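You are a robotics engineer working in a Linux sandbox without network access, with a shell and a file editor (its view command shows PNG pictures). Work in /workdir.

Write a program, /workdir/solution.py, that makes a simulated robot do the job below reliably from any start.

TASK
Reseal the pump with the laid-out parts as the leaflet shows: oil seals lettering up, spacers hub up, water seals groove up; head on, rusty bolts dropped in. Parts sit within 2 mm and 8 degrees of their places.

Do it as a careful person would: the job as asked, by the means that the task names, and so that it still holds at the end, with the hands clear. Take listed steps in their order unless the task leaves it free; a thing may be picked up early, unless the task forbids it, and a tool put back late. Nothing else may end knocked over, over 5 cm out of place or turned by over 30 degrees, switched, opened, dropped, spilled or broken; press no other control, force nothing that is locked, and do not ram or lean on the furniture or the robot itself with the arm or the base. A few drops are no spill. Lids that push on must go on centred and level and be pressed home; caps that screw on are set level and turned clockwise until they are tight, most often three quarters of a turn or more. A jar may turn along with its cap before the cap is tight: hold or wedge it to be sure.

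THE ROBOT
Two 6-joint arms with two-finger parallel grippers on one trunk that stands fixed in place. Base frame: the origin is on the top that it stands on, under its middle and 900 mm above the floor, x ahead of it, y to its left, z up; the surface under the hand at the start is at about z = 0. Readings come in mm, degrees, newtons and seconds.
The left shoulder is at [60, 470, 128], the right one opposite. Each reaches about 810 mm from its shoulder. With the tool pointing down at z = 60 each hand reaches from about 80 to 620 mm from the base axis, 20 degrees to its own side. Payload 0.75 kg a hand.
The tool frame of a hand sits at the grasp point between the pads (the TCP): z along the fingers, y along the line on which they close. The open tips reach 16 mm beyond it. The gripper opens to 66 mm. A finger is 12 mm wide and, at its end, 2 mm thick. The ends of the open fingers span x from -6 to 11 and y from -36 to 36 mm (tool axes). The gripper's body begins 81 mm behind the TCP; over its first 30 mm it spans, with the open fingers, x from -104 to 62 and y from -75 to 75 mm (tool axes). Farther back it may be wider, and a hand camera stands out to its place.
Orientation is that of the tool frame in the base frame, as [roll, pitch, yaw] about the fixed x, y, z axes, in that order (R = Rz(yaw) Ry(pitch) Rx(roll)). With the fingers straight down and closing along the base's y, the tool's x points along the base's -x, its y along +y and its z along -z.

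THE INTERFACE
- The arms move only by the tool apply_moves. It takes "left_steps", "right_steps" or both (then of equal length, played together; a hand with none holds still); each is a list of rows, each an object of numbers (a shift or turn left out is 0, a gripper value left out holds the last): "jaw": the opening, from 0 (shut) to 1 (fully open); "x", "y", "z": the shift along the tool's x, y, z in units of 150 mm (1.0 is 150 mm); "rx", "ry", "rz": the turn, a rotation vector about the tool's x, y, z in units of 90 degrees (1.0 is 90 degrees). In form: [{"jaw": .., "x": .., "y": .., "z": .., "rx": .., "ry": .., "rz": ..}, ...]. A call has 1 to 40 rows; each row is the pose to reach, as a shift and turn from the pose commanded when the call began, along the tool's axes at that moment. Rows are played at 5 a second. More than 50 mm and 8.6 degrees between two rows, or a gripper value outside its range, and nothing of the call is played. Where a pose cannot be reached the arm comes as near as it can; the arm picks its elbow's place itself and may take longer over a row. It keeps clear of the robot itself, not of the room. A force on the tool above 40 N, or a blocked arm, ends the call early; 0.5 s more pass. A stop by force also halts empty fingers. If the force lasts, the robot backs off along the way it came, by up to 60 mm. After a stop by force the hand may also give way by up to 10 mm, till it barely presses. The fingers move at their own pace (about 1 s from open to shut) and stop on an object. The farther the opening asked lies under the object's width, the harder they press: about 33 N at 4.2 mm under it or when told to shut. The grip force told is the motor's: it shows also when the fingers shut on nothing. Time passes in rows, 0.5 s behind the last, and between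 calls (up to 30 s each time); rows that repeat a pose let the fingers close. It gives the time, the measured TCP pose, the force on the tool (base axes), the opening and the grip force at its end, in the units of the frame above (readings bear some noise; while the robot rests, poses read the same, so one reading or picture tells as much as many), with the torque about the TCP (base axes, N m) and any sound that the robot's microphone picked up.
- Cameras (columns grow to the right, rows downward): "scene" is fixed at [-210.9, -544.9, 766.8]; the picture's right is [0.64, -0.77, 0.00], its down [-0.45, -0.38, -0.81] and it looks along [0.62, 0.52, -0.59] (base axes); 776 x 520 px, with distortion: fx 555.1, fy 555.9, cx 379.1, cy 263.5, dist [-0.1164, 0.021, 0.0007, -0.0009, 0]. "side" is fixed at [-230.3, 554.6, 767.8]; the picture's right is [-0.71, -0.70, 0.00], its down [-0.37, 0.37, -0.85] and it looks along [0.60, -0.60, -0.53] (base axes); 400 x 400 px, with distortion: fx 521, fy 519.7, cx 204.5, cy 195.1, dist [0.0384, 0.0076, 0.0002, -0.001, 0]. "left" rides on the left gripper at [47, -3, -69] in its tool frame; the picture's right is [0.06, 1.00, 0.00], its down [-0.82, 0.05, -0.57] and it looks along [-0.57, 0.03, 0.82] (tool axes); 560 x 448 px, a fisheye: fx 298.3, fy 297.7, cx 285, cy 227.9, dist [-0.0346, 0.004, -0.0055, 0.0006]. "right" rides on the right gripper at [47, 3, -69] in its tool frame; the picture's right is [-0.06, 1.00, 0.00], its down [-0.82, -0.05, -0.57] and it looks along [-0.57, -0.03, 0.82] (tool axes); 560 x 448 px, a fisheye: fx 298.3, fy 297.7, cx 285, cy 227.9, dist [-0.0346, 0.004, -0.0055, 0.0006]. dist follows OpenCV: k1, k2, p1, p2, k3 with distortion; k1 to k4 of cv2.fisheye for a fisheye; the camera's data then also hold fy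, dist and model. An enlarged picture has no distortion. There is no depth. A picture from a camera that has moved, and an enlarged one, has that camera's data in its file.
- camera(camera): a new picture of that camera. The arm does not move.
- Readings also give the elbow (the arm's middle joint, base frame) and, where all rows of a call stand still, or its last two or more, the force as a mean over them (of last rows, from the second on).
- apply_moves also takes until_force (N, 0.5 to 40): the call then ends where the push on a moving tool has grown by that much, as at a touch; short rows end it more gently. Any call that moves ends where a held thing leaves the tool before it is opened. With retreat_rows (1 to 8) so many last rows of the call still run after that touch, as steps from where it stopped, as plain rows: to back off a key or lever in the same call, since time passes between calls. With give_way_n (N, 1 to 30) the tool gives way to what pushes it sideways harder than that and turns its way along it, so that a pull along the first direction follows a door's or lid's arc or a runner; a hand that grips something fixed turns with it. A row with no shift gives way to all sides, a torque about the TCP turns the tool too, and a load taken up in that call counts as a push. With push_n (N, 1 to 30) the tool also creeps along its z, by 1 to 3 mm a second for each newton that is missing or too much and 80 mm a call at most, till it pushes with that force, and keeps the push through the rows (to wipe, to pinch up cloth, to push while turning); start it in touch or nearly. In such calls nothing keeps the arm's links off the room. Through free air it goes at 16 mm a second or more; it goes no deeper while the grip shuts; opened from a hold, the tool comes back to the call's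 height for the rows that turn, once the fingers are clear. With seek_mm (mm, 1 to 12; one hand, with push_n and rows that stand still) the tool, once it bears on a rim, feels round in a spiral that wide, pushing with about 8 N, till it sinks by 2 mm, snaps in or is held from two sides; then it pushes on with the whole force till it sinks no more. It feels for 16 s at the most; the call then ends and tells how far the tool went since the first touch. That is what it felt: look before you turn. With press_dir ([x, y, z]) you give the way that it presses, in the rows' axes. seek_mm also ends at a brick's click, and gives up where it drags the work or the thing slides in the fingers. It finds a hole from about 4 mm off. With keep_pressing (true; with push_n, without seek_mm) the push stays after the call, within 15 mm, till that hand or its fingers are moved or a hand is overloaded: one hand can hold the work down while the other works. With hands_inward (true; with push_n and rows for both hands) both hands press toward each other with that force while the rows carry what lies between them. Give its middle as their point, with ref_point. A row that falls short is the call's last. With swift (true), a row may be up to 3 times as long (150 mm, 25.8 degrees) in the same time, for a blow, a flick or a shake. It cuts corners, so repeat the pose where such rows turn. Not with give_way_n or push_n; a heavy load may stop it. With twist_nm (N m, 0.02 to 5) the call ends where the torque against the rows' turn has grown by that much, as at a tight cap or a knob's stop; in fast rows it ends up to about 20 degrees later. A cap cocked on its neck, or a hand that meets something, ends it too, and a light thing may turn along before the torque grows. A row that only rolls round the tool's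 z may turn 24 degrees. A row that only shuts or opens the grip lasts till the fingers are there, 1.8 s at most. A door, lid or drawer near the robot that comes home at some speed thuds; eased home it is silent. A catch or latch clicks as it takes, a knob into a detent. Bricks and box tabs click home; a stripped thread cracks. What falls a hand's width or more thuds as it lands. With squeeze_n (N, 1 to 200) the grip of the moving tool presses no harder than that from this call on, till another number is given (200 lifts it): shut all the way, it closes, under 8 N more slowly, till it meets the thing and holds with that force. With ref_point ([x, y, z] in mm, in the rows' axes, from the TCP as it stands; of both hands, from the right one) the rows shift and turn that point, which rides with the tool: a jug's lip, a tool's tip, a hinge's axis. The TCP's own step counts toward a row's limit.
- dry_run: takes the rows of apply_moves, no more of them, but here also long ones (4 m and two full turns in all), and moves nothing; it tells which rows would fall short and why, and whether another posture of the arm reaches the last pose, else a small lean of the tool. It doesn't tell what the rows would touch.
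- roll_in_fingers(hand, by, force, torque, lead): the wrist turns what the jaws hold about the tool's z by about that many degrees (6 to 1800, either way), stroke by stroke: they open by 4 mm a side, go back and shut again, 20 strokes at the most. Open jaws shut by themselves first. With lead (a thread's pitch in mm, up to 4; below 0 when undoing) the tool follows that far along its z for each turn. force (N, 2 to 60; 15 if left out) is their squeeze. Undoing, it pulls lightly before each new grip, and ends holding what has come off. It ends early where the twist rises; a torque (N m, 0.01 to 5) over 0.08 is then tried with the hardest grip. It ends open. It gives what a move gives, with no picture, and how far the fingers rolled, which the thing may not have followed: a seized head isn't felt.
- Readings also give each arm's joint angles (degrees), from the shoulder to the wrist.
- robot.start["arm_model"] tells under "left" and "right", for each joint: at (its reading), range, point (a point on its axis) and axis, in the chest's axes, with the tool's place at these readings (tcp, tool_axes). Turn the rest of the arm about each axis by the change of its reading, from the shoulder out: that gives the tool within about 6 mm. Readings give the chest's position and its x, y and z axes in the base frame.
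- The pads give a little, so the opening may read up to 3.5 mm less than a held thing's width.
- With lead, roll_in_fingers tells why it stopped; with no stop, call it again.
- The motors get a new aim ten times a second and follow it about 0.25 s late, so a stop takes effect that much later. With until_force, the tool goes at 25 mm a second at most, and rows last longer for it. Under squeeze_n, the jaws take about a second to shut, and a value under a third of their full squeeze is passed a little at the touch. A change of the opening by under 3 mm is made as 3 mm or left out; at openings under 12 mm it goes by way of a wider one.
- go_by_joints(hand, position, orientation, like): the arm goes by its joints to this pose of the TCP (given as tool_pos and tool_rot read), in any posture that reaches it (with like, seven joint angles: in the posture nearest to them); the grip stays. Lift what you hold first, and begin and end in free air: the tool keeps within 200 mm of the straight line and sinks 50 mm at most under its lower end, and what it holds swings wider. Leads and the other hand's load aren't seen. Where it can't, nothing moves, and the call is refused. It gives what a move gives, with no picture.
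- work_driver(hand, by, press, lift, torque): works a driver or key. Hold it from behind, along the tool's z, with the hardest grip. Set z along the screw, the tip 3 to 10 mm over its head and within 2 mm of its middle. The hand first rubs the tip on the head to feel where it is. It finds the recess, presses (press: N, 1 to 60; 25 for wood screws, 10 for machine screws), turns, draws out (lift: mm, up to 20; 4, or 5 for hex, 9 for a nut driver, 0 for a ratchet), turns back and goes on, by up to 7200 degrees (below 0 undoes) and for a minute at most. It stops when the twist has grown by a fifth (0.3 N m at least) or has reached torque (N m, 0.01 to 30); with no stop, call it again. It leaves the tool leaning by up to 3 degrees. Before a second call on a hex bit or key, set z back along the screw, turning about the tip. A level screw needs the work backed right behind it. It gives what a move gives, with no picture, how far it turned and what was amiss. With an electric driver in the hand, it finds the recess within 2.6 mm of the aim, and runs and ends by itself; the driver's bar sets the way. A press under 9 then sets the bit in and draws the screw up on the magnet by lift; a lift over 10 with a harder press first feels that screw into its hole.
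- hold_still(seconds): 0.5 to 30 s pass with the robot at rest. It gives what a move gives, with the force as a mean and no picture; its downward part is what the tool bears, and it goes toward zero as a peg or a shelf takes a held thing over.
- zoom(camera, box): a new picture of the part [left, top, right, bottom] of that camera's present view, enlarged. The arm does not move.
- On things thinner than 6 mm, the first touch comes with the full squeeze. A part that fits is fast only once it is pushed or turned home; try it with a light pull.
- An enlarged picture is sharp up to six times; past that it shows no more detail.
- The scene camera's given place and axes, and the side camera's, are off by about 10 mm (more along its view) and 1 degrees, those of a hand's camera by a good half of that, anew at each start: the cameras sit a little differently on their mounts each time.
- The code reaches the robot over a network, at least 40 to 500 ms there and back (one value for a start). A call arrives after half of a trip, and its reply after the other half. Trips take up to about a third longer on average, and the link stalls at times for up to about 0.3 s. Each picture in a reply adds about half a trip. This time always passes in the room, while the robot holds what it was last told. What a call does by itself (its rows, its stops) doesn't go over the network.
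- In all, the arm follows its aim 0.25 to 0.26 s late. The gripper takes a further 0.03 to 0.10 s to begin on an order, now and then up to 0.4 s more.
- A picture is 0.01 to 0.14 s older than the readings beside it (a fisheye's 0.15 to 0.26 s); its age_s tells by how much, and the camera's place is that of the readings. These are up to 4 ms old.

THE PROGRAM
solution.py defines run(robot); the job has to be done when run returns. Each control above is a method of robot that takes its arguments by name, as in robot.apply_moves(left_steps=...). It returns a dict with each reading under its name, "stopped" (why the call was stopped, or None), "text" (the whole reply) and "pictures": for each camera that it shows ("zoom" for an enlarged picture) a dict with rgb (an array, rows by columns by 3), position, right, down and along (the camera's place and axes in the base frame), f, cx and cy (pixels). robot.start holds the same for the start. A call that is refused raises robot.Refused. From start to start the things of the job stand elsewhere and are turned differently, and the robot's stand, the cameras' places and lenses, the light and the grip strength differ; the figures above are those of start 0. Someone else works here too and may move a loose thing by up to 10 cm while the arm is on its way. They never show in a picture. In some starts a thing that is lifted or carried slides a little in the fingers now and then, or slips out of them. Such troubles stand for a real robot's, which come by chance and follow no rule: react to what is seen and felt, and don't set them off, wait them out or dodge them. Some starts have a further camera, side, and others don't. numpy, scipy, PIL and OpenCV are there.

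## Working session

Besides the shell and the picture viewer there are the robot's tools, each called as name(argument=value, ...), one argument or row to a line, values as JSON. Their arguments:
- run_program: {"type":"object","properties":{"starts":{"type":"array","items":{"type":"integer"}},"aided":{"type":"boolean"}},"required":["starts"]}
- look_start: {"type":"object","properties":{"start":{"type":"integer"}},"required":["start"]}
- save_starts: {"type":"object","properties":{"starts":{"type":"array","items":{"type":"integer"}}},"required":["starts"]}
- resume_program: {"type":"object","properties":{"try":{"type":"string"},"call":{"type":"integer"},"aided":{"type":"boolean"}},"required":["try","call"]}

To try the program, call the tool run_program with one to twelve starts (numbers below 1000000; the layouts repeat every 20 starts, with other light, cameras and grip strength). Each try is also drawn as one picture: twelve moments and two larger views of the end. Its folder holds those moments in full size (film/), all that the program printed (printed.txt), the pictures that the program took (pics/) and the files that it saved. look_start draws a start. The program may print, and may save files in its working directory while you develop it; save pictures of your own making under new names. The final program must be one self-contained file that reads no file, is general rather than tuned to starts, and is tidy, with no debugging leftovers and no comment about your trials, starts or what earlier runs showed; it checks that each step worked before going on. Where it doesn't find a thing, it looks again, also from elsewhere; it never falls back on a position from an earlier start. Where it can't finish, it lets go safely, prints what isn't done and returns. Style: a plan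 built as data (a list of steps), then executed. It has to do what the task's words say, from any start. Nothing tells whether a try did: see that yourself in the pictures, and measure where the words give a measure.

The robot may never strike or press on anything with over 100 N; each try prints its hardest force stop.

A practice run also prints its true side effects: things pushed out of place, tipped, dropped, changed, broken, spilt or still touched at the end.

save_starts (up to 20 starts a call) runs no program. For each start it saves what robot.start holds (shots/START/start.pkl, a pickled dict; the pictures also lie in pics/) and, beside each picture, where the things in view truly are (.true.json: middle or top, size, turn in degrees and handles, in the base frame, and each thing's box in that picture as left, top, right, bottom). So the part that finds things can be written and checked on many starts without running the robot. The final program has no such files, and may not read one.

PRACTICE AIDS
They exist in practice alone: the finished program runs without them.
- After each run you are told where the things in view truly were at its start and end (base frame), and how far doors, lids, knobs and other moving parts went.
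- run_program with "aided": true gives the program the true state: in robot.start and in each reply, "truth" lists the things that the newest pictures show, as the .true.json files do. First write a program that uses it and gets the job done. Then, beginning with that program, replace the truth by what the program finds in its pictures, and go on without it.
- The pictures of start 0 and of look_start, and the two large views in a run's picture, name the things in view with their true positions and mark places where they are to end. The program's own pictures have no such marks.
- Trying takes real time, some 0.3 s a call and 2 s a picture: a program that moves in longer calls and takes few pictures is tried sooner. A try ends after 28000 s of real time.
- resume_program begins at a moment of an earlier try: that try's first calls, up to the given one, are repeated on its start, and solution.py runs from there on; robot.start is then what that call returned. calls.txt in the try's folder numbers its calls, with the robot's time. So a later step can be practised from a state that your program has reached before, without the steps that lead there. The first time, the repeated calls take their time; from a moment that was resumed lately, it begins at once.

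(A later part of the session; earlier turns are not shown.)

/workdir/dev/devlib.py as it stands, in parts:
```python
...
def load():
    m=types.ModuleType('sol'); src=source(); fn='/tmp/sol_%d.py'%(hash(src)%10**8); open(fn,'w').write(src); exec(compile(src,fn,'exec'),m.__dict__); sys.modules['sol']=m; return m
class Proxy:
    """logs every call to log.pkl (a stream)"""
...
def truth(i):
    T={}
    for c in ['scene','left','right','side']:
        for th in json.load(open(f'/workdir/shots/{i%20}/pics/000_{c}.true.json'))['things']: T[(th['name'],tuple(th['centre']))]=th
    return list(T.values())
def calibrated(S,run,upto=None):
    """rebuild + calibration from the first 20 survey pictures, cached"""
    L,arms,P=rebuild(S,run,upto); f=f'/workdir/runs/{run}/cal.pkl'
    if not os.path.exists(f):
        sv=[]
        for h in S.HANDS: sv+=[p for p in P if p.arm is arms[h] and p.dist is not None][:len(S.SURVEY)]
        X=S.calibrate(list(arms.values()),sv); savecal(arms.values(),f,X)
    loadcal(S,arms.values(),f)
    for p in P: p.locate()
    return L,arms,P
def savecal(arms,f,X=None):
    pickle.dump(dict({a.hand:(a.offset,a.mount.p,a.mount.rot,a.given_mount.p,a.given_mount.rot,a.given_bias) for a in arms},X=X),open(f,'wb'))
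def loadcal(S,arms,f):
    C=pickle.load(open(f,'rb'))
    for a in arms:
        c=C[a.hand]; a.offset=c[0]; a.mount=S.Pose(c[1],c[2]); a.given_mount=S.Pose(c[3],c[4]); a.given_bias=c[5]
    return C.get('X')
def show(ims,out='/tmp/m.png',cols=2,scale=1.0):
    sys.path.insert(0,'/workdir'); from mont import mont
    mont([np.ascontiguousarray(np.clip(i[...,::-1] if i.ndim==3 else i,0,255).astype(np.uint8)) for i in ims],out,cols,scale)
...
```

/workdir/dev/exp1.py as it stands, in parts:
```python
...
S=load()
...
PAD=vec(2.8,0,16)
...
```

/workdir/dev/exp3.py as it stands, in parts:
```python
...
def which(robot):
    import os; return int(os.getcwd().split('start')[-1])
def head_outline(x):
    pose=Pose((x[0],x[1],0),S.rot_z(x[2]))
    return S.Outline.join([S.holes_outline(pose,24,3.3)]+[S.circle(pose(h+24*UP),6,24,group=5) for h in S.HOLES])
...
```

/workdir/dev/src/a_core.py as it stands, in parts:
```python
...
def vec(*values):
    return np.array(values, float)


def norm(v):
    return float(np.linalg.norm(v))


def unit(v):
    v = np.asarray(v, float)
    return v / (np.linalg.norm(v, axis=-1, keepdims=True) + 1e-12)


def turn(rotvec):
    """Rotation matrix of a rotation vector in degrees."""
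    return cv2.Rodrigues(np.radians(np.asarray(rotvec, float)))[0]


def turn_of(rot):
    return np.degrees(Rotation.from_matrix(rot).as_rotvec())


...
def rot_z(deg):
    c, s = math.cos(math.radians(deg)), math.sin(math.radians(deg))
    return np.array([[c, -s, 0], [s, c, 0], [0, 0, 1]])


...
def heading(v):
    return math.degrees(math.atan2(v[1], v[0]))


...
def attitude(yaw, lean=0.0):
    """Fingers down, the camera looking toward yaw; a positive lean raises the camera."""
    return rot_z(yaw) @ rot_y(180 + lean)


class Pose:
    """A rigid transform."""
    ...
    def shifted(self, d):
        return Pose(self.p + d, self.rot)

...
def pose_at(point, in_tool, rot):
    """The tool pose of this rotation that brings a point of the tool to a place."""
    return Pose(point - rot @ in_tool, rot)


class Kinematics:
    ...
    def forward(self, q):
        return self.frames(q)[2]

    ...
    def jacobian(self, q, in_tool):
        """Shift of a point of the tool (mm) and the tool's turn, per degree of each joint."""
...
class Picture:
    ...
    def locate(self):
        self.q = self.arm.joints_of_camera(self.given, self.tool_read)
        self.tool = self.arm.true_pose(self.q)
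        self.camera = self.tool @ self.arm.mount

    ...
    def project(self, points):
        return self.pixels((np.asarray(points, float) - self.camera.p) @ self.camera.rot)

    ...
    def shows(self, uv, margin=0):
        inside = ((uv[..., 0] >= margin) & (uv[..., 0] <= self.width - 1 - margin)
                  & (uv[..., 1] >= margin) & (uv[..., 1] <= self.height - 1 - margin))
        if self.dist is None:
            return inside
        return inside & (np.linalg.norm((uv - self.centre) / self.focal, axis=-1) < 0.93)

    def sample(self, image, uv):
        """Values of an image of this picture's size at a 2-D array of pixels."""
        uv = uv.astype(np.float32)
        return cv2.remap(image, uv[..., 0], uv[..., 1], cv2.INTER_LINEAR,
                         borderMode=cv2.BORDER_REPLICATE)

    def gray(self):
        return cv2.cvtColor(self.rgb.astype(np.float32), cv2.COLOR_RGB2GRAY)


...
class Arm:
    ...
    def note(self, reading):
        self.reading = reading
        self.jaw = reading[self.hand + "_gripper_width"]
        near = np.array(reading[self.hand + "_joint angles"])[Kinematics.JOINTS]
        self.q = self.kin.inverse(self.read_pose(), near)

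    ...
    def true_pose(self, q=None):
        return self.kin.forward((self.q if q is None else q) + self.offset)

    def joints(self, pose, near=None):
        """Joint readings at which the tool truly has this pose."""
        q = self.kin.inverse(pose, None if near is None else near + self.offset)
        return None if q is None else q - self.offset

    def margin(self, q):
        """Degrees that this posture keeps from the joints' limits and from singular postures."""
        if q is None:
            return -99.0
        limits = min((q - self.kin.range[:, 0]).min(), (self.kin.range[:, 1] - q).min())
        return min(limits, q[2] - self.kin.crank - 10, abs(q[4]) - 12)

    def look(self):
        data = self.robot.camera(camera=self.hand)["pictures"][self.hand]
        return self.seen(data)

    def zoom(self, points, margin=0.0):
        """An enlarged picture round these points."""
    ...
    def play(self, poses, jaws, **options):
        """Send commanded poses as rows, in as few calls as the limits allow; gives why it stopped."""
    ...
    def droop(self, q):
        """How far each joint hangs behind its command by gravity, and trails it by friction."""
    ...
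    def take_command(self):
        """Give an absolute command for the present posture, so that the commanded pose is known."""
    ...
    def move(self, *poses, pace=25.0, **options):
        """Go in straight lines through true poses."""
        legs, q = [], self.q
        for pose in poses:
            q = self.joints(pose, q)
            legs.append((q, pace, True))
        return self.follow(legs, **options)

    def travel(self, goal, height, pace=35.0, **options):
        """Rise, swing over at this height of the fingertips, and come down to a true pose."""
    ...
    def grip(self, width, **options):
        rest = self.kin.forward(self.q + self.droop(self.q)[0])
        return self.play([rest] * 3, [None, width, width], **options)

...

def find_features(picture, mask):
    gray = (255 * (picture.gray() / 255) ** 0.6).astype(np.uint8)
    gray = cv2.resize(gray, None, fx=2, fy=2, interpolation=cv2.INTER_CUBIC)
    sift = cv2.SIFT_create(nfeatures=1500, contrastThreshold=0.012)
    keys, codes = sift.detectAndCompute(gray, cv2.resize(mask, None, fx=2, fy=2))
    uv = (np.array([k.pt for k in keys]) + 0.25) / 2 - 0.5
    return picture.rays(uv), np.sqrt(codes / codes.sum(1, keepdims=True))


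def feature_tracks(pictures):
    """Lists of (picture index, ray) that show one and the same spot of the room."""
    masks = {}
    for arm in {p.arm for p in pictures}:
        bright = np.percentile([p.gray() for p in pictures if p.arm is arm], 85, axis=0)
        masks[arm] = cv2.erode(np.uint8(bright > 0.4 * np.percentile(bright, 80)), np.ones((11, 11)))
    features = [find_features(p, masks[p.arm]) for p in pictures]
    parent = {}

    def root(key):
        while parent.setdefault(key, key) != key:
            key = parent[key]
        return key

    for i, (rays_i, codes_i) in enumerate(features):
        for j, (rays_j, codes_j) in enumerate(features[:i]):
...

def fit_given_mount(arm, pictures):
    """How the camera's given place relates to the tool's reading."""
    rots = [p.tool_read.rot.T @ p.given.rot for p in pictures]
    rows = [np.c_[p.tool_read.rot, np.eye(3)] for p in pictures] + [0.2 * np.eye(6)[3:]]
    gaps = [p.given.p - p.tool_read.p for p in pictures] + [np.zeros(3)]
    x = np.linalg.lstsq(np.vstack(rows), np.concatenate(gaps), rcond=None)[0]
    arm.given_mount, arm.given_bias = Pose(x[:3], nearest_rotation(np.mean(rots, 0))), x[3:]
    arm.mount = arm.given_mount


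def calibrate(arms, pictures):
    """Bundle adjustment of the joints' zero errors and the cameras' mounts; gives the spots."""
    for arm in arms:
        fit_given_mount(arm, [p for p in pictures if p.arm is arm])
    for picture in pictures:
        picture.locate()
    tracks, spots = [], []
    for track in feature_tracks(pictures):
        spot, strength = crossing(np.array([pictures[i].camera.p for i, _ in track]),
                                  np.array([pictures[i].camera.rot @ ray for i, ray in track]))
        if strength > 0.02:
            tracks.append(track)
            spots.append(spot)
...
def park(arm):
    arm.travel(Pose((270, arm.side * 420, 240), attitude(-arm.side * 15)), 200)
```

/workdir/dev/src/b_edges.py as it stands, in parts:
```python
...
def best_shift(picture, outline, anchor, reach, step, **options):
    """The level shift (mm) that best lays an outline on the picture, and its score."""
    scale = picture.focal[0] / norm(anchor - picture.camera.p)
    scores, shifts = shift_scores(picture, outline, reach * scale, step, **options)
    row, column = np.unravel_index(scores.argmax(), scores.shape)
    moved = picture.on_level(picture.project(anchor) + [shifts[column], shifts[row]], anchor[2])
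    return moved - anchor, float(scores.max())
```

```bash
cd /workdir; cat runs/017_start8/out.txt | cut -c1-220
```

```text
[5] head [510.68 108.62 -88.54] 0.4299388627211253 0.32137662172317505
[8] held 25.4 [-0.   -0.33 36.86] [ 45.8   36.95  71.42 -24.66  57.52  54.34]
[10] (0, -1.5, -0.6) q [-0.07  0.06 -0.11  0.19  0.09 -0.05] extra [ 0.07 -1.56 -0.49 -0.19 -0.09  0.05] F [7.8, -7.0, -10.2] [-0.09, -0.23, -0.17] z -0
[11] (0, 0, -0.4) q [ 0.    0.1  -0.38  0.36  0.75  0.17] extra [-0.   -1.6  -0.62 -0.37 -0.75 -0.17] F [-6.1, 6.9, -12.7] [-0.09, -0.14, -0.17] z 0
[12] (0, 0, -0.4) q [ 0.04  0.   -0.28  0.41  0.18  0.21] extra [-0.04 -1.5  -1.12 -0.41 -0.18 -0.21] F [2.4, -2.7, -11.1] [0.46, 0.12, 0.04] z 1
[13] (0, 0, -0.4) q [ 0.02  0.09 -0.87  0.61  0.41  0.09] extra [-0.02 -1.59 -0.93 -0.61 -0.41 -0.09] F [-6.3, 6.7, -15.8] [-0.08, -0.2, -0.18] z 3
[14] (0, 0, -0.4) q [ 0.01 -0.04 -0.85  0.61  0.19 -0.03] extra [-0.01 -1.46 -1.35 -0.61 -0.18  0.03] F [0.0, 0.7, -13.4] [0.21, 0.37, 0.13] z 5
[15] (0, 0, -0.4) q [ 0.05  0.02 -1.76  0.56  0.44 -0.05] extra [-0.05 -1.52 -0.84 -0.56 -0.43  0.05] F [2.4, -2.2, -11.6] [0.3, 0.22, 0.15] z 10
[16] (0, 0, -0.4) q [ 0.01  0.   -1.83  0.49  0.3   0.11] extra [-0.01 -1.5  -1.17 -0.49 -0.3  -0.11] F [-6.1, 7.3, -14.9] [0.11, -0.04, -0.04] z 10
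[17] (0, 0, -0.4) q [ 0.01  0.02 -2.37  0.61  0.28 -0.13] extra [-0.01 -1.52 -1.03 -0.61 -0.28  0.13] F [1.3, -1.7, -12.0] [0.18, 0.35, 0.16] z 13
[18] (0, 0, -0.4) q [ 0.02 -0.03 -2.44  0.5   0.23  0.17] extra [-0.02 -1.47 -1.36 -0.5  -0.23 -0.17] F [-5.1, 5.5, -15.1] [-0.01, 0.22, 0.05] z 15
[19] (0, 0, -2.5) q [-0.01  0.07 -4.79  0.57  0.34  0.08] extra [ 0.01 -1.57 -1.51 -0.57 -0.33 -0.08] F [-4.5, 4.7, -14.8] [0.01, 0.2, 0.05] z 28
[20] (0, 0, 0.4) q [ 0.02  0.07 -4.84  0.47  0.34 -0.04] extra [-0.02 -1.57 -1.06 -0.47 -0.32  0.04] F [-4.9, 4.6, -15.5] [-0.05, -0.19, -0.13] z 29
[21] (0, 0, 0.4) q [ 0.01  0.03 -4.78  0.49  0.46 -0.05] extra [-0.01 -1.53 -0.72 -0.49 -0.44  0.05] F [-1.6, 1.6, -14.3] [0.03, -0.16, -0.11] z 28
[22] (0, 0, 0.4) q [ 0.    0.   -4.42  0.48  0.25  0.15] extra [-0.   -1.5  -0.68 -0.48 -0.24 -0.15] F [10.5, -11.4, -9.8] [0.33, 0.26, 0.11] z 27
[23] (0, 0, 0.4) q [ 0.01  0.03 -4.09  0.53  0.09 -0.01] extra [-0.01 -1.53 -0.61 -0.53 -0.07  0.01] F [2.5, -2.4, -12.4] [-0.03, -0.14, -0.18] z 24
[24] (0, 0, 0.4) q [-0.02 -0.07 -3.91  0.71  0.29 -0.03] extra [ 0.02 -1.43 -0.39 -0.71 -0.28  0.03] F [7.1, -8.3, -10.4] [0.1, -0.13, -0.11] z 24
[25] (0, 0, 0.4) q [-0.01 -0.09 -3.47  0.67  0.33 -0.04] extra [ 0.01 -1.41 -0.43 -0.67 -0.32  0.04] F [9.7, -8.9, -9.3] [0.14, 0.34, 0.13] z 21
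[26] (0, 0, 0.4) q [ 0.   -0.11 -2.98  0.66  0.11 -0.04] extra [-0.   -1.39 -0.52 -0.66 -0.1   0.04] F [8.7, -8.3, -10.0] [-0.1, 0.1, 0.01] z 19
[27] (0, 0, -0.4) q [ 0.03 -0.07 -3.05  0.68  0.3  -0.22] extra [-0.03 -1.43 -0.85 -0.68 -0.29  0.22] F [1.3, -0.6, -12.5] [0.1, -0.12, -0.08] z 19
[28] (0, 0, -0.4) q [-0.03 -0.09 -3.17  0.74  0.39 -0.17] extra [ 0.03 -1.41 -1.13 -0.74 -0.38  0.17] F [-7.2, 7.9, -16.1] [-0.17, -0.05, -0.13] z 19
[29] (0, 0, -0.4) q [-0.01 -0.15 -3.19  0.67  0.24 -0.05] extra [ 0.01 -1.35 -1.51 -0.67 -0.23  0.05] F [-2.6, 0.9, -13.9] [0.22, 0.29, 0.13] z 20
[30] (0, 0, -0.4) q [ 0.01 -0.05 -4.17  0.69  0.43 -0.34] extra [-0.01 -1.45 -0.93 -0.69 -0.41  0.34] F [-7.4, 8.9, -14.2] [-0.1, -0.05, -0.1] z 25
[31] (0, 0, -0.4) q [ 0.04 -0.07 -4.47  0.59  0.62 -0.01] extra [-0.04 -1.43 -1.03 -0.58 -0.61  0.01] F [-4.3, 4.5, -12.5] [0.22, 0.4, 0.13] z 27
[32] (0, 0, -0.4) q [ 0.04 -0.1  -4.48  0.57  0.51 -0.01] extra [-0.04 -1.41 -1.42 -0.57 -0.49  0.01] F [-5.4, 5.1, -13.5] [0.25, 0.3, 0.12] z 28
[33] (0, 0, -0.4) q [ 0.02 -0.03 -5.39  0.59  0.66 -0.33] extra [-0.02 -1.47 -0.91 -0.58 -0.64  0.33] F [-6.8, 7.2, -13.8] [0.13, 0.08, 0.0] z 33
[34] (0, 0.5, 0) q [-0.01 -0.12 -5.38  0.62  0.53 -0.31] extra [ 0.01 -0.88 -0.92 -0.62 -0.52  0.31] F [-12.2, 13.5, -13.6] [-0.05, -0.14, -0.15] z 34
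[35] (0, 0.5, 0) q [ 0.03 -0.09 -5.47  0.58  0.32  0.08] extra [-0.03 -0.41 -0.83 -0.57 -0.3  -0.08] F [-6.3, 6.6, -7.6] [0.26, 0.33, 0.16] z 34
[36] (0, 0.5, 0) q [-0.    0.33 -5.51  0.67  0.26 -0.13] extra [ 0.   -0.32 -0.79 -0.67 -0.24  0.13] F [-8.1, 8.6, -8.1] [0.24, 0.26, 0.11] z 30
[37] (0, 0.5, 0) q [ 0.04  0.99 -5.5   0.55  0.44  0.19] extra [-0.04 -0.48 -0.8  -0.55 -0.43 -0.19] F [-4.0, 3.2, -7.4] [0.26, 0.24, 0.09] z 23
[38] (0, 0.5, 0) q [ 0.04  1.25 -5.43  0.53  0.24  0.24] extra [-0.04 -0.24 -0.87 -0.53 -0.23 -0.24] F [-4.9, 4.0, -6.6] [0.24, 0.31, 0.12] z 20
[39] (0, -2.5, -1.5) q [-0.    1.33 -5.86  0.55  0.13  0.07] extra [ 0.   -2.81 -1.94 -0.55 -0.12 -0.07] F [7.9, -7.2, -20.3] [0.13, 0.25, 0.13] z 22
[40] (0, -0.5, -0.1) q [-0.02  1.35 -6.42  0.61  0.19 -0.16] extra [ 0.02 -3.34 -1.48 -0.61 -0.18  0.16] F [8.6, -8.8, -21.7] [-0.07, -0.02, -0.09] z 25
[41] (0, -0.5, -0.1) q [-0.03  1.31 -7.33  0.61  0.83 -0.06] extra [ 0.03 -3.8  -0.67 -0.61 -0.81  0.06] F [9.6, -9.4, -22.3] [-0.17, -0.07, -0.1] z 31
[42] STOPPED stopped in row 2 (left hand): the force on the tool passed its limit at 40 N (the readings are from after the stop); the commanded pose is now the measured one
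[43] (0, -0.5, -0.1) q [ 0.03  1.88 -6.36  1.54  0.45 -0.07] extra [-0.03 -4.86 -1.74 -1.54 -0.44  0.07] F [-0.5, 0.9, -5.2] [0.23, -0.06, -0.01] z 18
```

```bash
cd /workdir; cat > dev/exp4.py <<'E'
import sys; sys.path.insert(0,'/workdir/dev')
from exp3 import *
def grasp_for(L,H):
    best=None
    for flip in (0,180):
        for lean in range(-42,1,3):
            for dy in (-15,-8,0,8,15):
                for roll in (-10,-5,0,5,10):
                    rot=H.rot@S.rot_z(flip)@S.turn((roll,0,0))@attitude(dy,lean); g=pose_at(H(vec(0,0,38)),PAD,rot); q=L.joints(g)
                    if L.margin(q)<3: continue
                    cost=max(0,75-q[2])+0.3*abs(lean)+0.5*abs(dy)+0.9*abs(roll)
                    if best is None or cost<best[0]: best=(cost,g,q,(flip,lean,dy,roll))
    return best[1:]
def run(robot):
    r=Proxy(robot); arms=[S.Arm(r,h) for h in S.HANDS]; L,R=arms; st=which(robot)
    loadcal(S,arms,f'/workdir/runs/006_start{st}/cal.pkl'); savecal(arms,'cal.pkl')
    L.take_command(); R.take_command(); S.park(R); T=truth(st); d=unit(PAD-L.mount.p)
    t=[t for t in T if 'head' in t['name']][0]; c=vec(*t['centre']); c[2]=0; x0=vec(c[0],c[1],t['yaw']-90)
    def grab(x0):
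        H=Pose((x0[0],x0[1],0),S.rot_z(x0[2]+90)); c=H.p; out=S.heading(c-L.kin.shoulder)
        for lean in (0,-10,-20,-30):
            v=pose_at(c+24*UP,PAD+d*80,attitude(out,lean))
            if L.margin(L.joints(v))>10 and L.joints(v)[2]>50: break
        L.travel(v,130,jaw=66); p=L.zoom([c+24*UP],85); x0=x0.copy()
        sh,sc=S.best_shift(p,head_outline(x0),c+24*UP,20,2); x0[:2]+=sh[:2]
        f=S.Fit([p],lambda x,p:head_outline(x),x0,[3,3,3]); r.say('head',f.x,f.share,sc)
        H=Pose((f.x[0],f.x[1],0),S.rot_z(f.x[2]+90)); goal,q,how=grasp_for(L,H); r.say('grasp',how,q)
        L.travel(Pose(goal.p-30*goal.rot[:,2],goal.rot),90,jaw=42); L.move(goal,pace=6); L.grip(0,squeeze_n=200)
        r.say('held',L.jaw,H.inv()(L.true_pose()(PAD))); L.look(); return f.x,L.true_pose().inv()@H
    for variant in ('run1','run2','joints','fast'):
        x0,h=grab(x0); q0=L.q.copy(); W=11.
        def cmd(q,lead):
            J=L.kin.jacobian(q,S.TIP)[2]*57.3/1000
            return L.kin.forward(q+L.droop(q)[0]+vec(*lead[:6])+lead[6]*W*J/vec(1,3.6,4,1.0,1.5,1))
        def level(q):
            q=q.copy(); a=L.kin.forward(q0).rot
            for _ in range(3):
                J=L.kin.jacobian(q,S.TIP)[3:,3:]; q[3:]+=np.linalg.solve(J,S.turn_of(a@L.kin.forward(q).rot.T))
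            return q
        rate={'run1':1.0,'run2':2.0,'fast':3.0,'joints':2}[variant]; rows=[]; q=q0.copy()
        if variant.startswith('run'):
            J=L.kin.jacobian(q,S.TIP)[2]
            for k in range(int(2/rate)):
                q[1]-=rate; q[2]+=rate*J[1]/J[2]; q=level(q); rows.append(cmd(q,(0,-0.9,0.3,0,0,0,0)))
        n=int(14/rate)
        for k in range(n):
            q[1]-=rate; q=level(q); rows.append(cmd(q,(0,-1.4,-0.3,0,0,0,1)))
        if variant=='joints':
            from scipy.spatial.transform import Rotation
            pose=rows[-1]; L.note(r.go_by_joints(hand='left',position=pose.p.tolist(),orientation=Rotation.from_matrix(pose.rot).as_euler('xyz',degrees=True).tolist(),like=L.reading['left_joint angles'])); L.command=pose
            if L.reading['stopped']: L.take_command()
        else: L.play(rows,[None]*len(rows))
        r.say('RESULT',variant,'dq',L.q-q0,'err',L.q-q,'F',L.reading['left_ft_force'],'head',(L.true_pose()@h).p); L.look()
        z=(L.true_pose()@h).p[2]; rows=[]; q1=L.q.copy(); n=int(abs(q1[1]-q0[1])/1.5)+2
        for k in range(1,n+1): rows.append(cmd(level(q1+(q0-q1)*k/n),(0,1.2,0,0,0,0,1)))
        rows+=[cmd(q0,(0,0.5,0,0,0,0,.5)),cmd(q0,(0,0.5,0,0,0,0,0))]; L.play(rows,[None]*len(rows)); L.grip(45); e=(L.true_pose()@h); r.say('back',e.p); x0[:2]=e.p[:2]
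        g=L.true_pose(); L.move(Pose(g.p-40*g.rot[:,2],g.rot),pace=12)
E
cp dev/exp4.py solution.py
```

```text
(no output)
```

run_program(
  starts=[0,8],
)

```text
start 0: the program crashed; ended at 69 s after 41 calls; force stops 3, the hardest at 40 N; side effects: none; picture: runs/018_start0/film.png
truly, at the start (base frame, mm): oil seal middle [211.0, -197.0, 2.0], turned 63.0 degrees; oil seal middle [441.0, 84.0, 2.0], turned 178.0 degrees; oil seal middle [355.0, 98.0, 2.0], turned 126.0 degrees; clean brass spacer middle [289.0, 27.0, 4.0], turned -12.0 degrees; clean brass spacer middle [439.0, 29.0, 4.0], turned 81.0 degrees; scuffed brass spacer middle [371.0, -260.0, 4.0], turned -100.0 degrees; water seal middle [343.0, -88.0, 4.0], turned -48.0 degrees; water seal middle [491.0, 51.0, 3.0], turned 167.0 degrees; water seal middle [265.0, -181.0, 3.0], turned -9.0 degrees; brass pump head middle [550.0, -29.0, 24.0], turned -9.0 degrees; rusty bolt middle [423.0, -32.0, 4.0], turned -19.0 degrees; rusty bolt middle [350.0, 10.0, 4.0], turned 0.0 degrees; rusty bolt middle [278.0, -18.0, 4.0], turned -179.0 degrees; rusty bolt middle [223.0, 19.0, 4.0], turned -124.0 degrees; rusty bolt middle [215.0, -69.0, 4.0], turned -72.0 degrees; right pump plunger middle [390.0, 180.0, 84.0], slid to -3.5 (shut -4.0, open 4.0)
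truly, at the end (base frame, mm): oil seal middle [211.0, -197.0, 2.0], turned 63.0 degrees; oil seal middle [441.0, 84.0, 2.0], turned 178.0 degrees; oil seal middle [355.0, 98.0, 2.0], turned 126.0 degrees; clean brass spacer middle [289.0, 27.0, 4.0], turned -12.0 degrees; clean brass spacer middle [439.0, 29.0, 4.0], turned 81.0 degrees; scuffed brass spacer middle [371.0, -260.0, 4.0], turned -100.0 degrees; water seal middle [343.0, -88.0, 4.0], turned -48.0 degrees; water seal middle [491.0, 51.0, 3.0], turned 167.0 degrees; water seal middle [265.0, -181.0, 3.0], turned -9.0 degrees; brass pump head middle [547.0, -38.0, 24.0], turned -23.0 degrees; rusty bolt middle [423.0, -32.0, 4.0], turned -19.0 degrees; rusty bolt middle [350.0, 10.0, 4.0], turned 0.0 degrees; rusty bolt middle [278.0, -18.0, 4.0], turned -179.0 degrees; rusty bolt middle [223.0, 19.0, 4.0], turned -124.0 degrees; rusty bolt middle [215.0, -69.0, 4.0], turned -72.0 degrees; valve plug middle [520.0, -26.0, 51.0], turned -23.0 degrees
truly, parts that move: right pump plunger slides from -4 (shut) to 4 (open) mm: -3.5 at the start, -3.5 to -3.5 on the way, -3.5 at the end
Traceback (most recent call last):
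  File "solution.py", line 31, in run
    x0,h=grab(x0); q0=L.q.copy(); W=11.
         ~~~~^^^^
  File "solution.py", line 27, in grab
    H=Pose((f.x[0],f.x[1],0),S.rot_z(f.x[2]+90)); goal,q,how=grasp_for(L,H); r.say('grasp',how,q)
                                                             ~~~~~~~~~^^^^^
  File "solution.py", line 13, in grasp_for
    return best[1:]
           ~~~~^^^^
TypeError: 'NoneType' object is not subscriptable

start 8: the program ran to its end; ended at 83 s after 51 calls; force stops 4, the hardest at 40 N; side effects: none; picture: runs/018_start8/film.png
truly, at the start (base frame, mm): oil seal middle [471.0, 186.0, 2.0], turned 75.0 degrees; oil seal middle [554.0, 6.0, 2.0], turned -28.0 degrees; oil seal middle [399.0, -120.0, 2.0], turned -103.0 degrees; clean brass spacer middle [268.0, 127.0, 4.0], turned -87.0 degrees; clean brass spacer middle [401.0, 112.0, 4.0], turned 98.0 degrees; scuffed brass spacer middle [561.0, 195.0, 4.0], turned -43.0 degrees; water seal middle [311.0, -42.0, 3.0], turned -63.0 degrees; water seal middle [264.0, 55.0, 3.0], turned -101.0 degrees; water seal middle [344.0, -104.0, 3.0], turned 137.0 degrees; brass pump head middle [509.0, 113.0, 24.0], turned 2.0 degrees; rusty bolt middle [494.0, 25.0, 4.0], turned 12.0 degrees; rusty bolt middle [329.0, 116.0, 4.0], turned -2.0 degrees; rusty bolt middle [270.0, 90.0, 4.0], turned 180.0 degrees; rusty bolt middle [219.0, 115.0, 4.0], turned -93.0 degrees; rusty bolt middle [222.0, 24.0, 4.0], turned -100.0 degrees; large o-ring middle [269.0, 14.0, 1.0], turned 20.0 degrees
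truly, at the end (base frame, mm): oil seal middle [471.0, 186.0, 2.0], turned 75.0 degrees; oil seal middle [554.0, 6.0, 2.0], turned -28.0 degrees; oil seal middle [399.0, -120.0, 2.0], turned -103.0 degrees; clean brass spacer middle [268.0, 127.0, 4.0], turned -87.0 degrees; clean brass spacer middle [401.0, 112.0, 4.0], turned 98.0 degrees; scuffed brass spacer middle [561.0, 195.0, 4.0], turned -43.0 degrees; water seal middle [311.0, -42.0, 3.0], turned -63.0 degrees; water seal middle [264.0, 55.0, 3.0], turned -101.0 degrees; water seal middle [344.0, -104.0, 3.0], turned 137.0 degrees; brass pump head middle [506.0, 119.0, 24.0], turned 3.0 degrees; rusty bolt middle [494.0, 25.0, 4.0], turned 12.0 degrees; rusty bolt middle [329.0, 116.0, 4.0], turned -2.0 degrees; rusty bolt middle [270.0, 90.0, 4.0], turned 180.0 degrees; rusty bolt middle [219.0, 115.0, 4.0], turned -93.0 degrees; rusty bolt middle [222.0, 24.0, 4.0], turned -100.0 degrees; valve plug middle [476.0, 117.0, 51.0], turned 3.0 degrees
truly, parts that move: right pump plunger slides from -4 (shut) to 4 (open) mm: -3.5 at the start, -3.5 to -3.5 on the way, -3.5 at the end
```

```bash
cd /workdir; cat runs/018_start{8,0}/out.txt | cut -c1-220
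```

```text
[5] head [516.36 109.49 -88.55] 0.1863212218508124 0.31456008553504944
[5] grasp (0, -30, 0, 0) [ 46.65  35.85  74.91 -31.12  53.17  59.78]
[8] held 25.4 [-0.98 -0.53 36.95]
[10] STOPPED stopped in row 6 (left hand): the force on the tool passed its limit at 40 N (the readings are from after the stop); the commanded pose is now the measured one
[11] RESULT run1 dq [ 0.07 -1.54  2.51 -0.06  0.19  0.94] err [  0.07  14.46  -0.77  -3.89 -10.92   8.22] F [1.4, -1.8, -0.1] head [507.84 117.61   0.04]
[14] back [515.24 109.85   0.  ]
[17] head [509.03 110.96 -88.23] 0.3039017804587881 0.5543056726455688
[17] grasp (0, -27, 0, 0) [ 46.34  35.65  74.19 -27.48  55.46  57.23]
[20] held 25.2 [-1.4  -0.73 37.37]
[22] STOPPED stopped in row 4 (left hand): the force on the tool passed its limit at 40 N (the readings are from after the stop); the commanded pose is now the measured one
[23] RESULT run2 dq [-0.03 -1.74  2.76  0.05  0.    0.43] err [ -0.03  14.26  -0.54  -3.02 -11.43   6.76] F [3.5, -5.3, 0.8] head [500.38 119.89   0.57]
[26] back [507.78 112.31   0.75]
[29] head [510.86 113.69 -88.54] 0.5067070374472273 0.33420905470848083
[29] grasp (0, -27, 0, 0) [ 45.94  35.45  74.56 -27.33  55.03  56.55]
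[32] held 25.4 [-2.01 -1.   37.16]
[34] STOPPED stopped (left hand): the force on the tool passed its limit at 40 N (the readings are from after the stop); the commanded pose is now the measured one
[35] RESULT joints dq [-0.12 -0.4  -0.16  0.9   3.8  -0.77] err [-0.12 13.6  -0.16 -2.43 -8.85  6.11] F [-1.5, 1.4, -1.6] head [501.84 125.57   0.96]
[38] back [511.51 114.53   1.5 ]
[41] head [511.27 114.77 -86.96] 0.44290198396063507 0.30712664127349854
[41] grasp (0, -30, 0, 0) [ 46.88  34.86  76.7  -31.95  53.28  62.17]
[44] held 25.4 [-0.86 -0.6  37.16]
[46] STOPPED stopped in row 4 (left hand): the force on the tool passed its limit at 40 N (the readings are from after the stop); the commanded pose is now the measured one
[47] RESULT fast dq [-0.04 -0.15 -0.15  0.5   1.68  0.1 ] err [-0.04 11.85 -0.15 -3.25 -8.7   7.21] F [-1.3, 1.9, -2.9] head [507.77 119.65   0.47]
[50] back [510.36 114.48   0.81]
[5] head [549.9  -29.94 -98.04] 0.4432936761321293 0.34957653284072876
[5] grasp (0, -42, -15, -10) [ 50.56  49.42  57.08 -27.27  31.26  45.01]
[8] held 26.2 [-2.2  -1.65 36.6 ]
[10] STOPPED stopped in row 6 (left hand): the force on the tool passed its limit at 40 N (the readings are from after the stop); the commanded pose is now the measured one
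[11] RESULT run1 dq [ 0.06 -1.36  1.93  0.14  0.33 -1.65] err [  0.06  14.64  -1.29  -6.86 -11.35   7.07] F [3.1, -4.9, -0.9] head [544.95 -23.96   1.22]
[14] back [548.96 -30.62   4.52]
[17] head [556.75 -49.07 -98.06] 0.18763461787667537 0.1659826785326004
[17] grasp (0, -42, -15, -10) [ 51.3   54.58  47.09 -25.31  36.02  42.9 ]
[20] held 24.3 [ 5.05  8.39 37.23]
[22] STOPPED stopped in row 4 (left hand): the force on the tool passed its limit at 40 N (the readings are from after the stop); the commanded pose is now the measured one
[23] RESULT run2 dq [ 0.06 -1.44  2.52 -0.14 -0.52 -1.  ] err [  0.06  14.56  -0.75  -5.6  -12.31   6.28] F [2.1, -3.1, 0.1] head [551.99 -44.39  -0.07]
[26] back [557.67 -51.65   5.81]
[29] head [572.52 -56.52 -98.06] 0.16216736698730122 0.154999241232872
[29] grasp (0, -42, -15, -10) [ 50.6   60.26  35.95 -22.26  40.94  38.89]
[32] held 27.0 [ 3.74  7.88 36.13]
[34] STOPPED stopped (left hand): the force on the tool passed its limit at 40 N (the readings are from after the stop); the commanded pose is now the measured one
[35] RESULT joints dq [ 0.15 -1.01  0.46  1.22  2.89 -4.16] err [  0.15  12.99   0.46  -3.22 -10.28   2.35] F [-4.6, 6.4, -0.7] head [564.68 -49.55   1.39]
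[38] back [571.96 -61.31   9.98]
[41] head [581.4  -61.5  -96.51] 0.3015421605358521 0.17213767766952515
```

```bash
cd /workdir; python - <<'E'
f='dev/exp4.py'; s=open(f).read()
s=s[:s.index("    for variant in (")]+'''    x0,h=grab(x0); g=L.true_pose()
    for dx in (-70,-140,-210,-270):
        L.move(g.shifted(vec(dx,-10,0)),pace=10); q0=L.q.copy(); c=L.q+L.droop(L.q)[0]
        r.say('=== reach %.0f'%norm((L.true_pose()(PAD)-L.kin.shoulder)[:2]),q0)
        def step(d,n=2):
            nonlocal c
            c=c+vec(*d,0,0,0); st=L.play([L.kin.forward(c)]*n,[None]*n)
            r.say(d,'q',(L.q-q0)[1:5],'extra',(c-L.q-L.droop(L.q)[0])[1:5],'F',L.reading['left_ft_force'],'z %.0f'%(L.true_pose()@h).p[2]); return st
        step((0,-2,-0.9))
        for i in range(10):
            if step((0,-.5,0)) or L.q[1]-q0[1]<-2: break
'''
open('dev/exp4b.py','w').write(s)
E
cp dev/exp4b.py solution.py
```

```text
(no output)
```

run_program(
  starts=[8],
)

```text
start 8: the program ran to its end; ended at 55 s after 38 calls; force stops 1, the hardest at 40 N; side effects: manifold is still touched; picture: runs/019_start8/film.png
truly, at the start (base frame, mm): oil seal middle [471.0, 186.0, 2.0], turned 75.0 degrees; oil seal middle [554.0, 6.0, 2.0], turned -28.0 degrees; oil seal middle [399.0, -120.0, 2.0], turned -103.0 degrees; clean brass spacer middle [268.0, 127.0, 4.0], turned -87.0 degrees; clean brass spacer middle [401.0, 112.0, 4.0], turned 98.0 degrees; scuffed brass spacer middle [561.0, 195.0, 4.0], turned -43.0 degrees; water seal middle [311.0, -42.0, 3.0], turned -63.0 degrees; water seal middle [264.0, 55.0, 3.0], turned -101.0 degrees; water seal middle [344.0, -104.0, 3.0], turned 137.0 degrees; brass pump head middle [509.0, 113.0, 24.0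], turned 2.0 degrees; rusty bolt middle [494.0, 25.0, 4.0], turned 12.0 degrees; rusty bolt middle [329.0, 116.0, 4.0], turned -2.0 degrees; rusty bolt middle [270.0, 90.0, 4.0], turned 180.0 degrees; rusty bolt middle [219.0, 115.0, 4.0], turned -93.0 degrees; rusty bolt middle [222.0, 24.0, 4.0], turned -100.0 degrees; large o-ring middle [269.0, 14.0, 1.0], turned 20.0 degrees
truly, at the end (base frame, mm): oil seal middle [471.0, 186.0, 2.0], turned 75.0 degrees; oil seal middle [554.0, 6.0, 2.0], turned -28.0 degrees; oil seal middle [399.0, -120.0, 2.0], turned -103.0 degrees; clean brass spacer middle [244.0, 114.0, 4.0], turned -83.0 degrees; clean brass spacer middle [270.0, 84.0, 4.0], turned 102.0 degrees; scuffed brass spacer middle [561.0, 195.0, 4.0], turned -43.0 degrees; water seal middle [311.0, -42.0, 3.0], turned -63.0 degrees; water seal middle [264.0, 55.0, 3.0], turned -101.0 degrees; water seal middle [344.0, -104.0, 3.0], turned 137.0 degrees; brass pump head middle [258.0, 99.0, 43.0], turned 14.0 degrees; rusty bolt middle [494.0, 25.0, 4.0], turned 12.0 degrees; rusty bolt middle [261.0, 116.0, 4.0], turned 22.0 degrees; rusty bolt middle [238.0, 88.0, 4.0], turned 101.0 degrees; rusty bolt middle [208.0, 115.0, 4.0], turned -2.0 degrees; rusty bolt middle [222.0, 24.0, 4.0], turned -100.0 degrees; valve plug middle [259.0, 101.0, 70.0], turned 14.0 degrees
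truly, parts that move: right pump plunger slides from -4 (shut) to 4 (open) mm: -3.5 at the start, -3.5 to -3.5 on the way, -3.5 at the end
```

```bash
cd /workdir; cat runs/019_start8/out.txt | cut -c1-220
```

```text
[5] head [516.53 109.01 -88.76] 0.197206130830778 0.29203134775161743
[5] grasp (0, -30, 0, 0) [ 46.65  35.88  74.86 -31.04  53.09  59.52]
[8] held 25.4 [-0.23 -0.1  37.06]
[10] === reach 537 [ 51.99  29.23  86.71 -35.12  51.91  70.31]
[11] (0, -2, -0.9) q [ 0.02 -0.22  0.92  0.14] extra [-2.02 -0.68 -0.92 -0.14] F [0.0, 1.2, -16.0] z 1
[12] (0, -0.5, 0) q [-0.03 -0.2   0.84  0.15] extra [-2.47 -0.7  -0.85 -0.15] F [3.8, -4.4, -16.0] z 1
[13] (0, -0.5, 0) q [-0.11 -0.15  0.54 -0.02] extra [-2.89 -0.75 -0.54  0.02] F [12.1, -14.9, -16.3] z 2
[14] (0, -0.5, 0) q [-0.11 -0.22  0.55  0.1 ] extra [-3.4  -0.68 -0.55 -0.09] F [12.6, -16.7, -21.9] z 2
[15] (0, -0.5, 0) q [-0.19 -0.23  0.64  0.06] extra [-3.81 -0.67 -0.64 -0.06] F [17.3, -22.5, -23.4] z 3
[16] (0, -0.5, 0) q [-0.21 -0.27  0.67  0.11] extra [-4.29 -0.63 -0.67 -0.11] F [16.3, -20.2, -26.5] z 3
[17] STOPPED stopped in row 2 (left hand): the force on the tool passed its limit at 40 N (the readings are from after the stop); the commanded pose is now the measured one
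[18] (0, -0.5, 0) q [-0.1  -0.17  1.39  0.22] extra [-4.91 -0.73 -1.39 -0.22] F [0.2, -0.3, -3.1] z 1
[19] === reach 489 [ 59.58  22.82  97.58 -38.45  51.87  81.19]
[20] (0, -2, -0.9) q [ 0.   -0.08  0.56  0.1 ] extra [-2.   -0.82 -0.56 -0.1 ] F [6.1, -9.9, -18.1] z 1
[21] (0, -0.5, 0) q [-0.2  -0.    0.8  -0.03] extra [-2.3  -0.9  -0.8   0.04] F [4.3, -9.2, -20.7] z 2
[22] (0, -0.5, 0) q [-0.63 -0.01  0.73  0.03] extra [-2.38 -0.89 -0.73 -0.02] F [6.5, -9.8, -19.9] z 6
[23] (0, -0.5, 0) q [-1.35 -0.04  0.74 -0.15] extra [-2.17 -0.86 -0.74  0.15] F [6.4, -13.2, -18.3] z 12
[24] (0, -0.5, 0) q [-1.69 -0.02  0.46 -0.15] extra [-2.33 -0.88 -0.46  0.15] F [7.5, -12.9, -18.9] z 15
[25] (0, -0.5, 0) q [-2.11 -0.07  0.7   0.06] extra [-2.42 -0.83 -0.7  -0.05] F [7.8, -15.0, -18.7] z 19
[26] === reach 450 [ 69.12  17.19 105.44 -40.69  53.43  91.83]
[27] (0, -2, -0.9) q [-0.   -0.04  0.41 -0.07] extra [-2.   -0.86 -0.41  0.07] F [2.9, -4.0, -19.0] z 8
[28] (0, -0.5, 0) q [-0.38  0.01  0.69 -0.06] extra [-2.12 -0.91 -0.69  0.06] F [3.9, -7.4, -19.3] z 11
[29] (0, -0.5, 0) q [-0.92 -0.07  0.97 -0.04] extra [-2.09 -0.83 -0.97  0.04] F [3.5, -11.5, -19.1] z 15
[30] (0, -0.5, 0) q [-1.56 -0.03  0.87 -0.22] extra [-1.96 -0.87 -0.87  0.22] F [4.2, -12.0, -17.1] z 20
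[31] (0, -0.5, 0) q [-1.75 -0.03  0.96 -0.12] extra [-2.27 -0.87 -0.96  0.13] F [2.2, -5.4, -21.1] z 21
[32] (0, -0.5, 0) q [-2.33 -0.05  0.86 -0.1 ] extra [-2.2  -0.85 -0.85  0.11] F [4.1, -7.9, -19.9] z 26
[33] === reach 423 [ 76.26  14.51 109.13 -41.37  56.6   99.07]
[34] (0, -2, -0.9) q [-0.16 -0.04  0.81  0.04] extra [-1.85 -0.86 -0.82 -0.03] F [1.3, -9.0, -19.2] z 12
[35] (0, -0.5, 0) q [-0.43 -0.15  0.93  0.08] extra [-2.08 -0.75 -0.93 -0.08] F [1.0, -4.6, -21.7] z 14
[36] (0, -0.5, 0) q [-1.14 -0.15  0.97 -0.2 ] extra [-1.87 -0.75 -0.97  0.21] F [2.9, -9.8, -18.6] z 19
[37] (0, -0.5, 0) q [-1.39 -0.24  0.84 -0.12] extra [-2.13 -0.66 -0.84  0.12] F [2.6, -7.0, -20.5] z 22
[38] (0, -0.5, 0) q [-2.03 -0.16  0.87 -0.12] extra [-2.   -0.74 -0.87  0.13] F [3.5, -10.2, -18.6] z 26
```

```bash
cd /workdir; cat > dev/src/d_map.py <<'E'
# ---------------------------------------------------------------- the map of the bench

class Map:
    """The bench top from above, a pixel a millimetre, as the median of hand-camera pictures."""

    LOW, HIGH = vec(110, -420), vec(680, 520)

    def __init__(self, pictures, z=3.0, low=LOW, high=HIGH):
        self.low = np.floor(low)
        x, y = np.mgrid[self.low[0]:high[0], self.low[1]:high[1]]
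        grid = np.dstack([x, y, np.full_like(x, z)])
        layers = np.full((len(pictures),) + x.shape + (3,), np.nan, np.float16)
        for layer, picture in zip(layers, pictures):
            uv, sight = picture.project(grid), grid - picture.camera.p
            seen = (picture.shows(uv) & (unit(sight)[..., 2] < -0.6)
                    & (picture.sample(picture.arm.open_view, uv) > 0))
            if seen.sum() > 500:
                values = np.log(picture.sample(picture.rgb, uv)[seen] + 8.0)
                layer[seen] = values - np.median(values, 0)
        self.views = np.isfinite(layers[..., 0]).sum(0)
        layers.sort(0)
        middle = [np.take_along_axis(layers, k[None, ..., None], 0)[0].astype(np.float32)
                  for k in (np.maximum(self.views - 1, 0) // 2, self.views // 2)]
        self.colour = np.nan_to_num(np.mean(middle, 0))
E
python - <<'E'
f='/workdir/dev/src/a_core.py'; s=open(f).read()
old=s[s.index("    masks = {}\n"):s.index("    parent = {}")]
s=s.replace(old,"    features = [find_features(p) for p in pictures]\n")
s=s.replace("def find_features(picture, mask):","def find_features(picture):").replace("cv2.resize(mask, None, fx=2, fy=2)","cv2.resize(picture.arm.open_view, None, fx=2, fy=2)")
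s=s.replace('''def fit_given_mount(arm, pictures):''','''def open_view(pictures):
    """The part of a hand camera's pictures that its own dark fingers leave free."""
    bright = np.percentile([p.gray() for p in pictures], 85, axis=0)
    return cv2.erode(np.uint8(bright > 0.4 * np.percentile(bright, 80)), np.ones((11, 11)))


def fit_given_mount(arm, pictures):''')
s=s.replace('''        fit_given_mount(arm, [p for p in pictures if p.arm is arm])
''','''        own = [p for p in pictures if p.arm is arm]
        arm.open_view = open_view(own)
        fit_given_mount(arm, own)
''')
open(f,'w').write(s)
f='/workdir/dev/devlib.py'; s=open(f).read()
s=s.replace('''    for p in P: p.locate()
    return L,arms,P''','''    for p in P: p.locate()
    for a in arms.values():
        own=[p for p in P if p.arm is a and p.dist is not None][:len(S.SURVEY)]
        if len(own)==len(S.SURVEY): a.open_view=S.open_view(own)
    return L,arms,P''')
open(f,'w').write(s)
E
cat > /tmp/v.py <<'E'
import sys; sys.path.insert(0,'/workdir/dev')
from devlib import *
import cv2
S=load(); ims=[]
for st in (0,1,8,14):
    L,arms,P=calibrated(S,f'006_start{st}'); P=[p for p in P if p.dist is not None]; t=time.time()
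    M=S.Map(P); print(len(P),time.time()-t)
    im=(np.exp(M.colour*0.6)*170)[::-1,::-1]; im[M.views[::-1,::-1]==0]=0; im[M.views[::-1,::-1]==1]*=(1,.8,.8); ims.append(im)
show(ims,cols=2)
E
python /tmp/v.py
```

```text
26 2.9511492252349854
26 2.9428274631500244
26 2.773965835571289
26 2.9173407554626465
numpy/_core/_methods.py:134: RuntimeWarning: invalid value encountered in reduce
  ret = umr_sum(arr, axis, dtype, out, keepdims, where=where)
```

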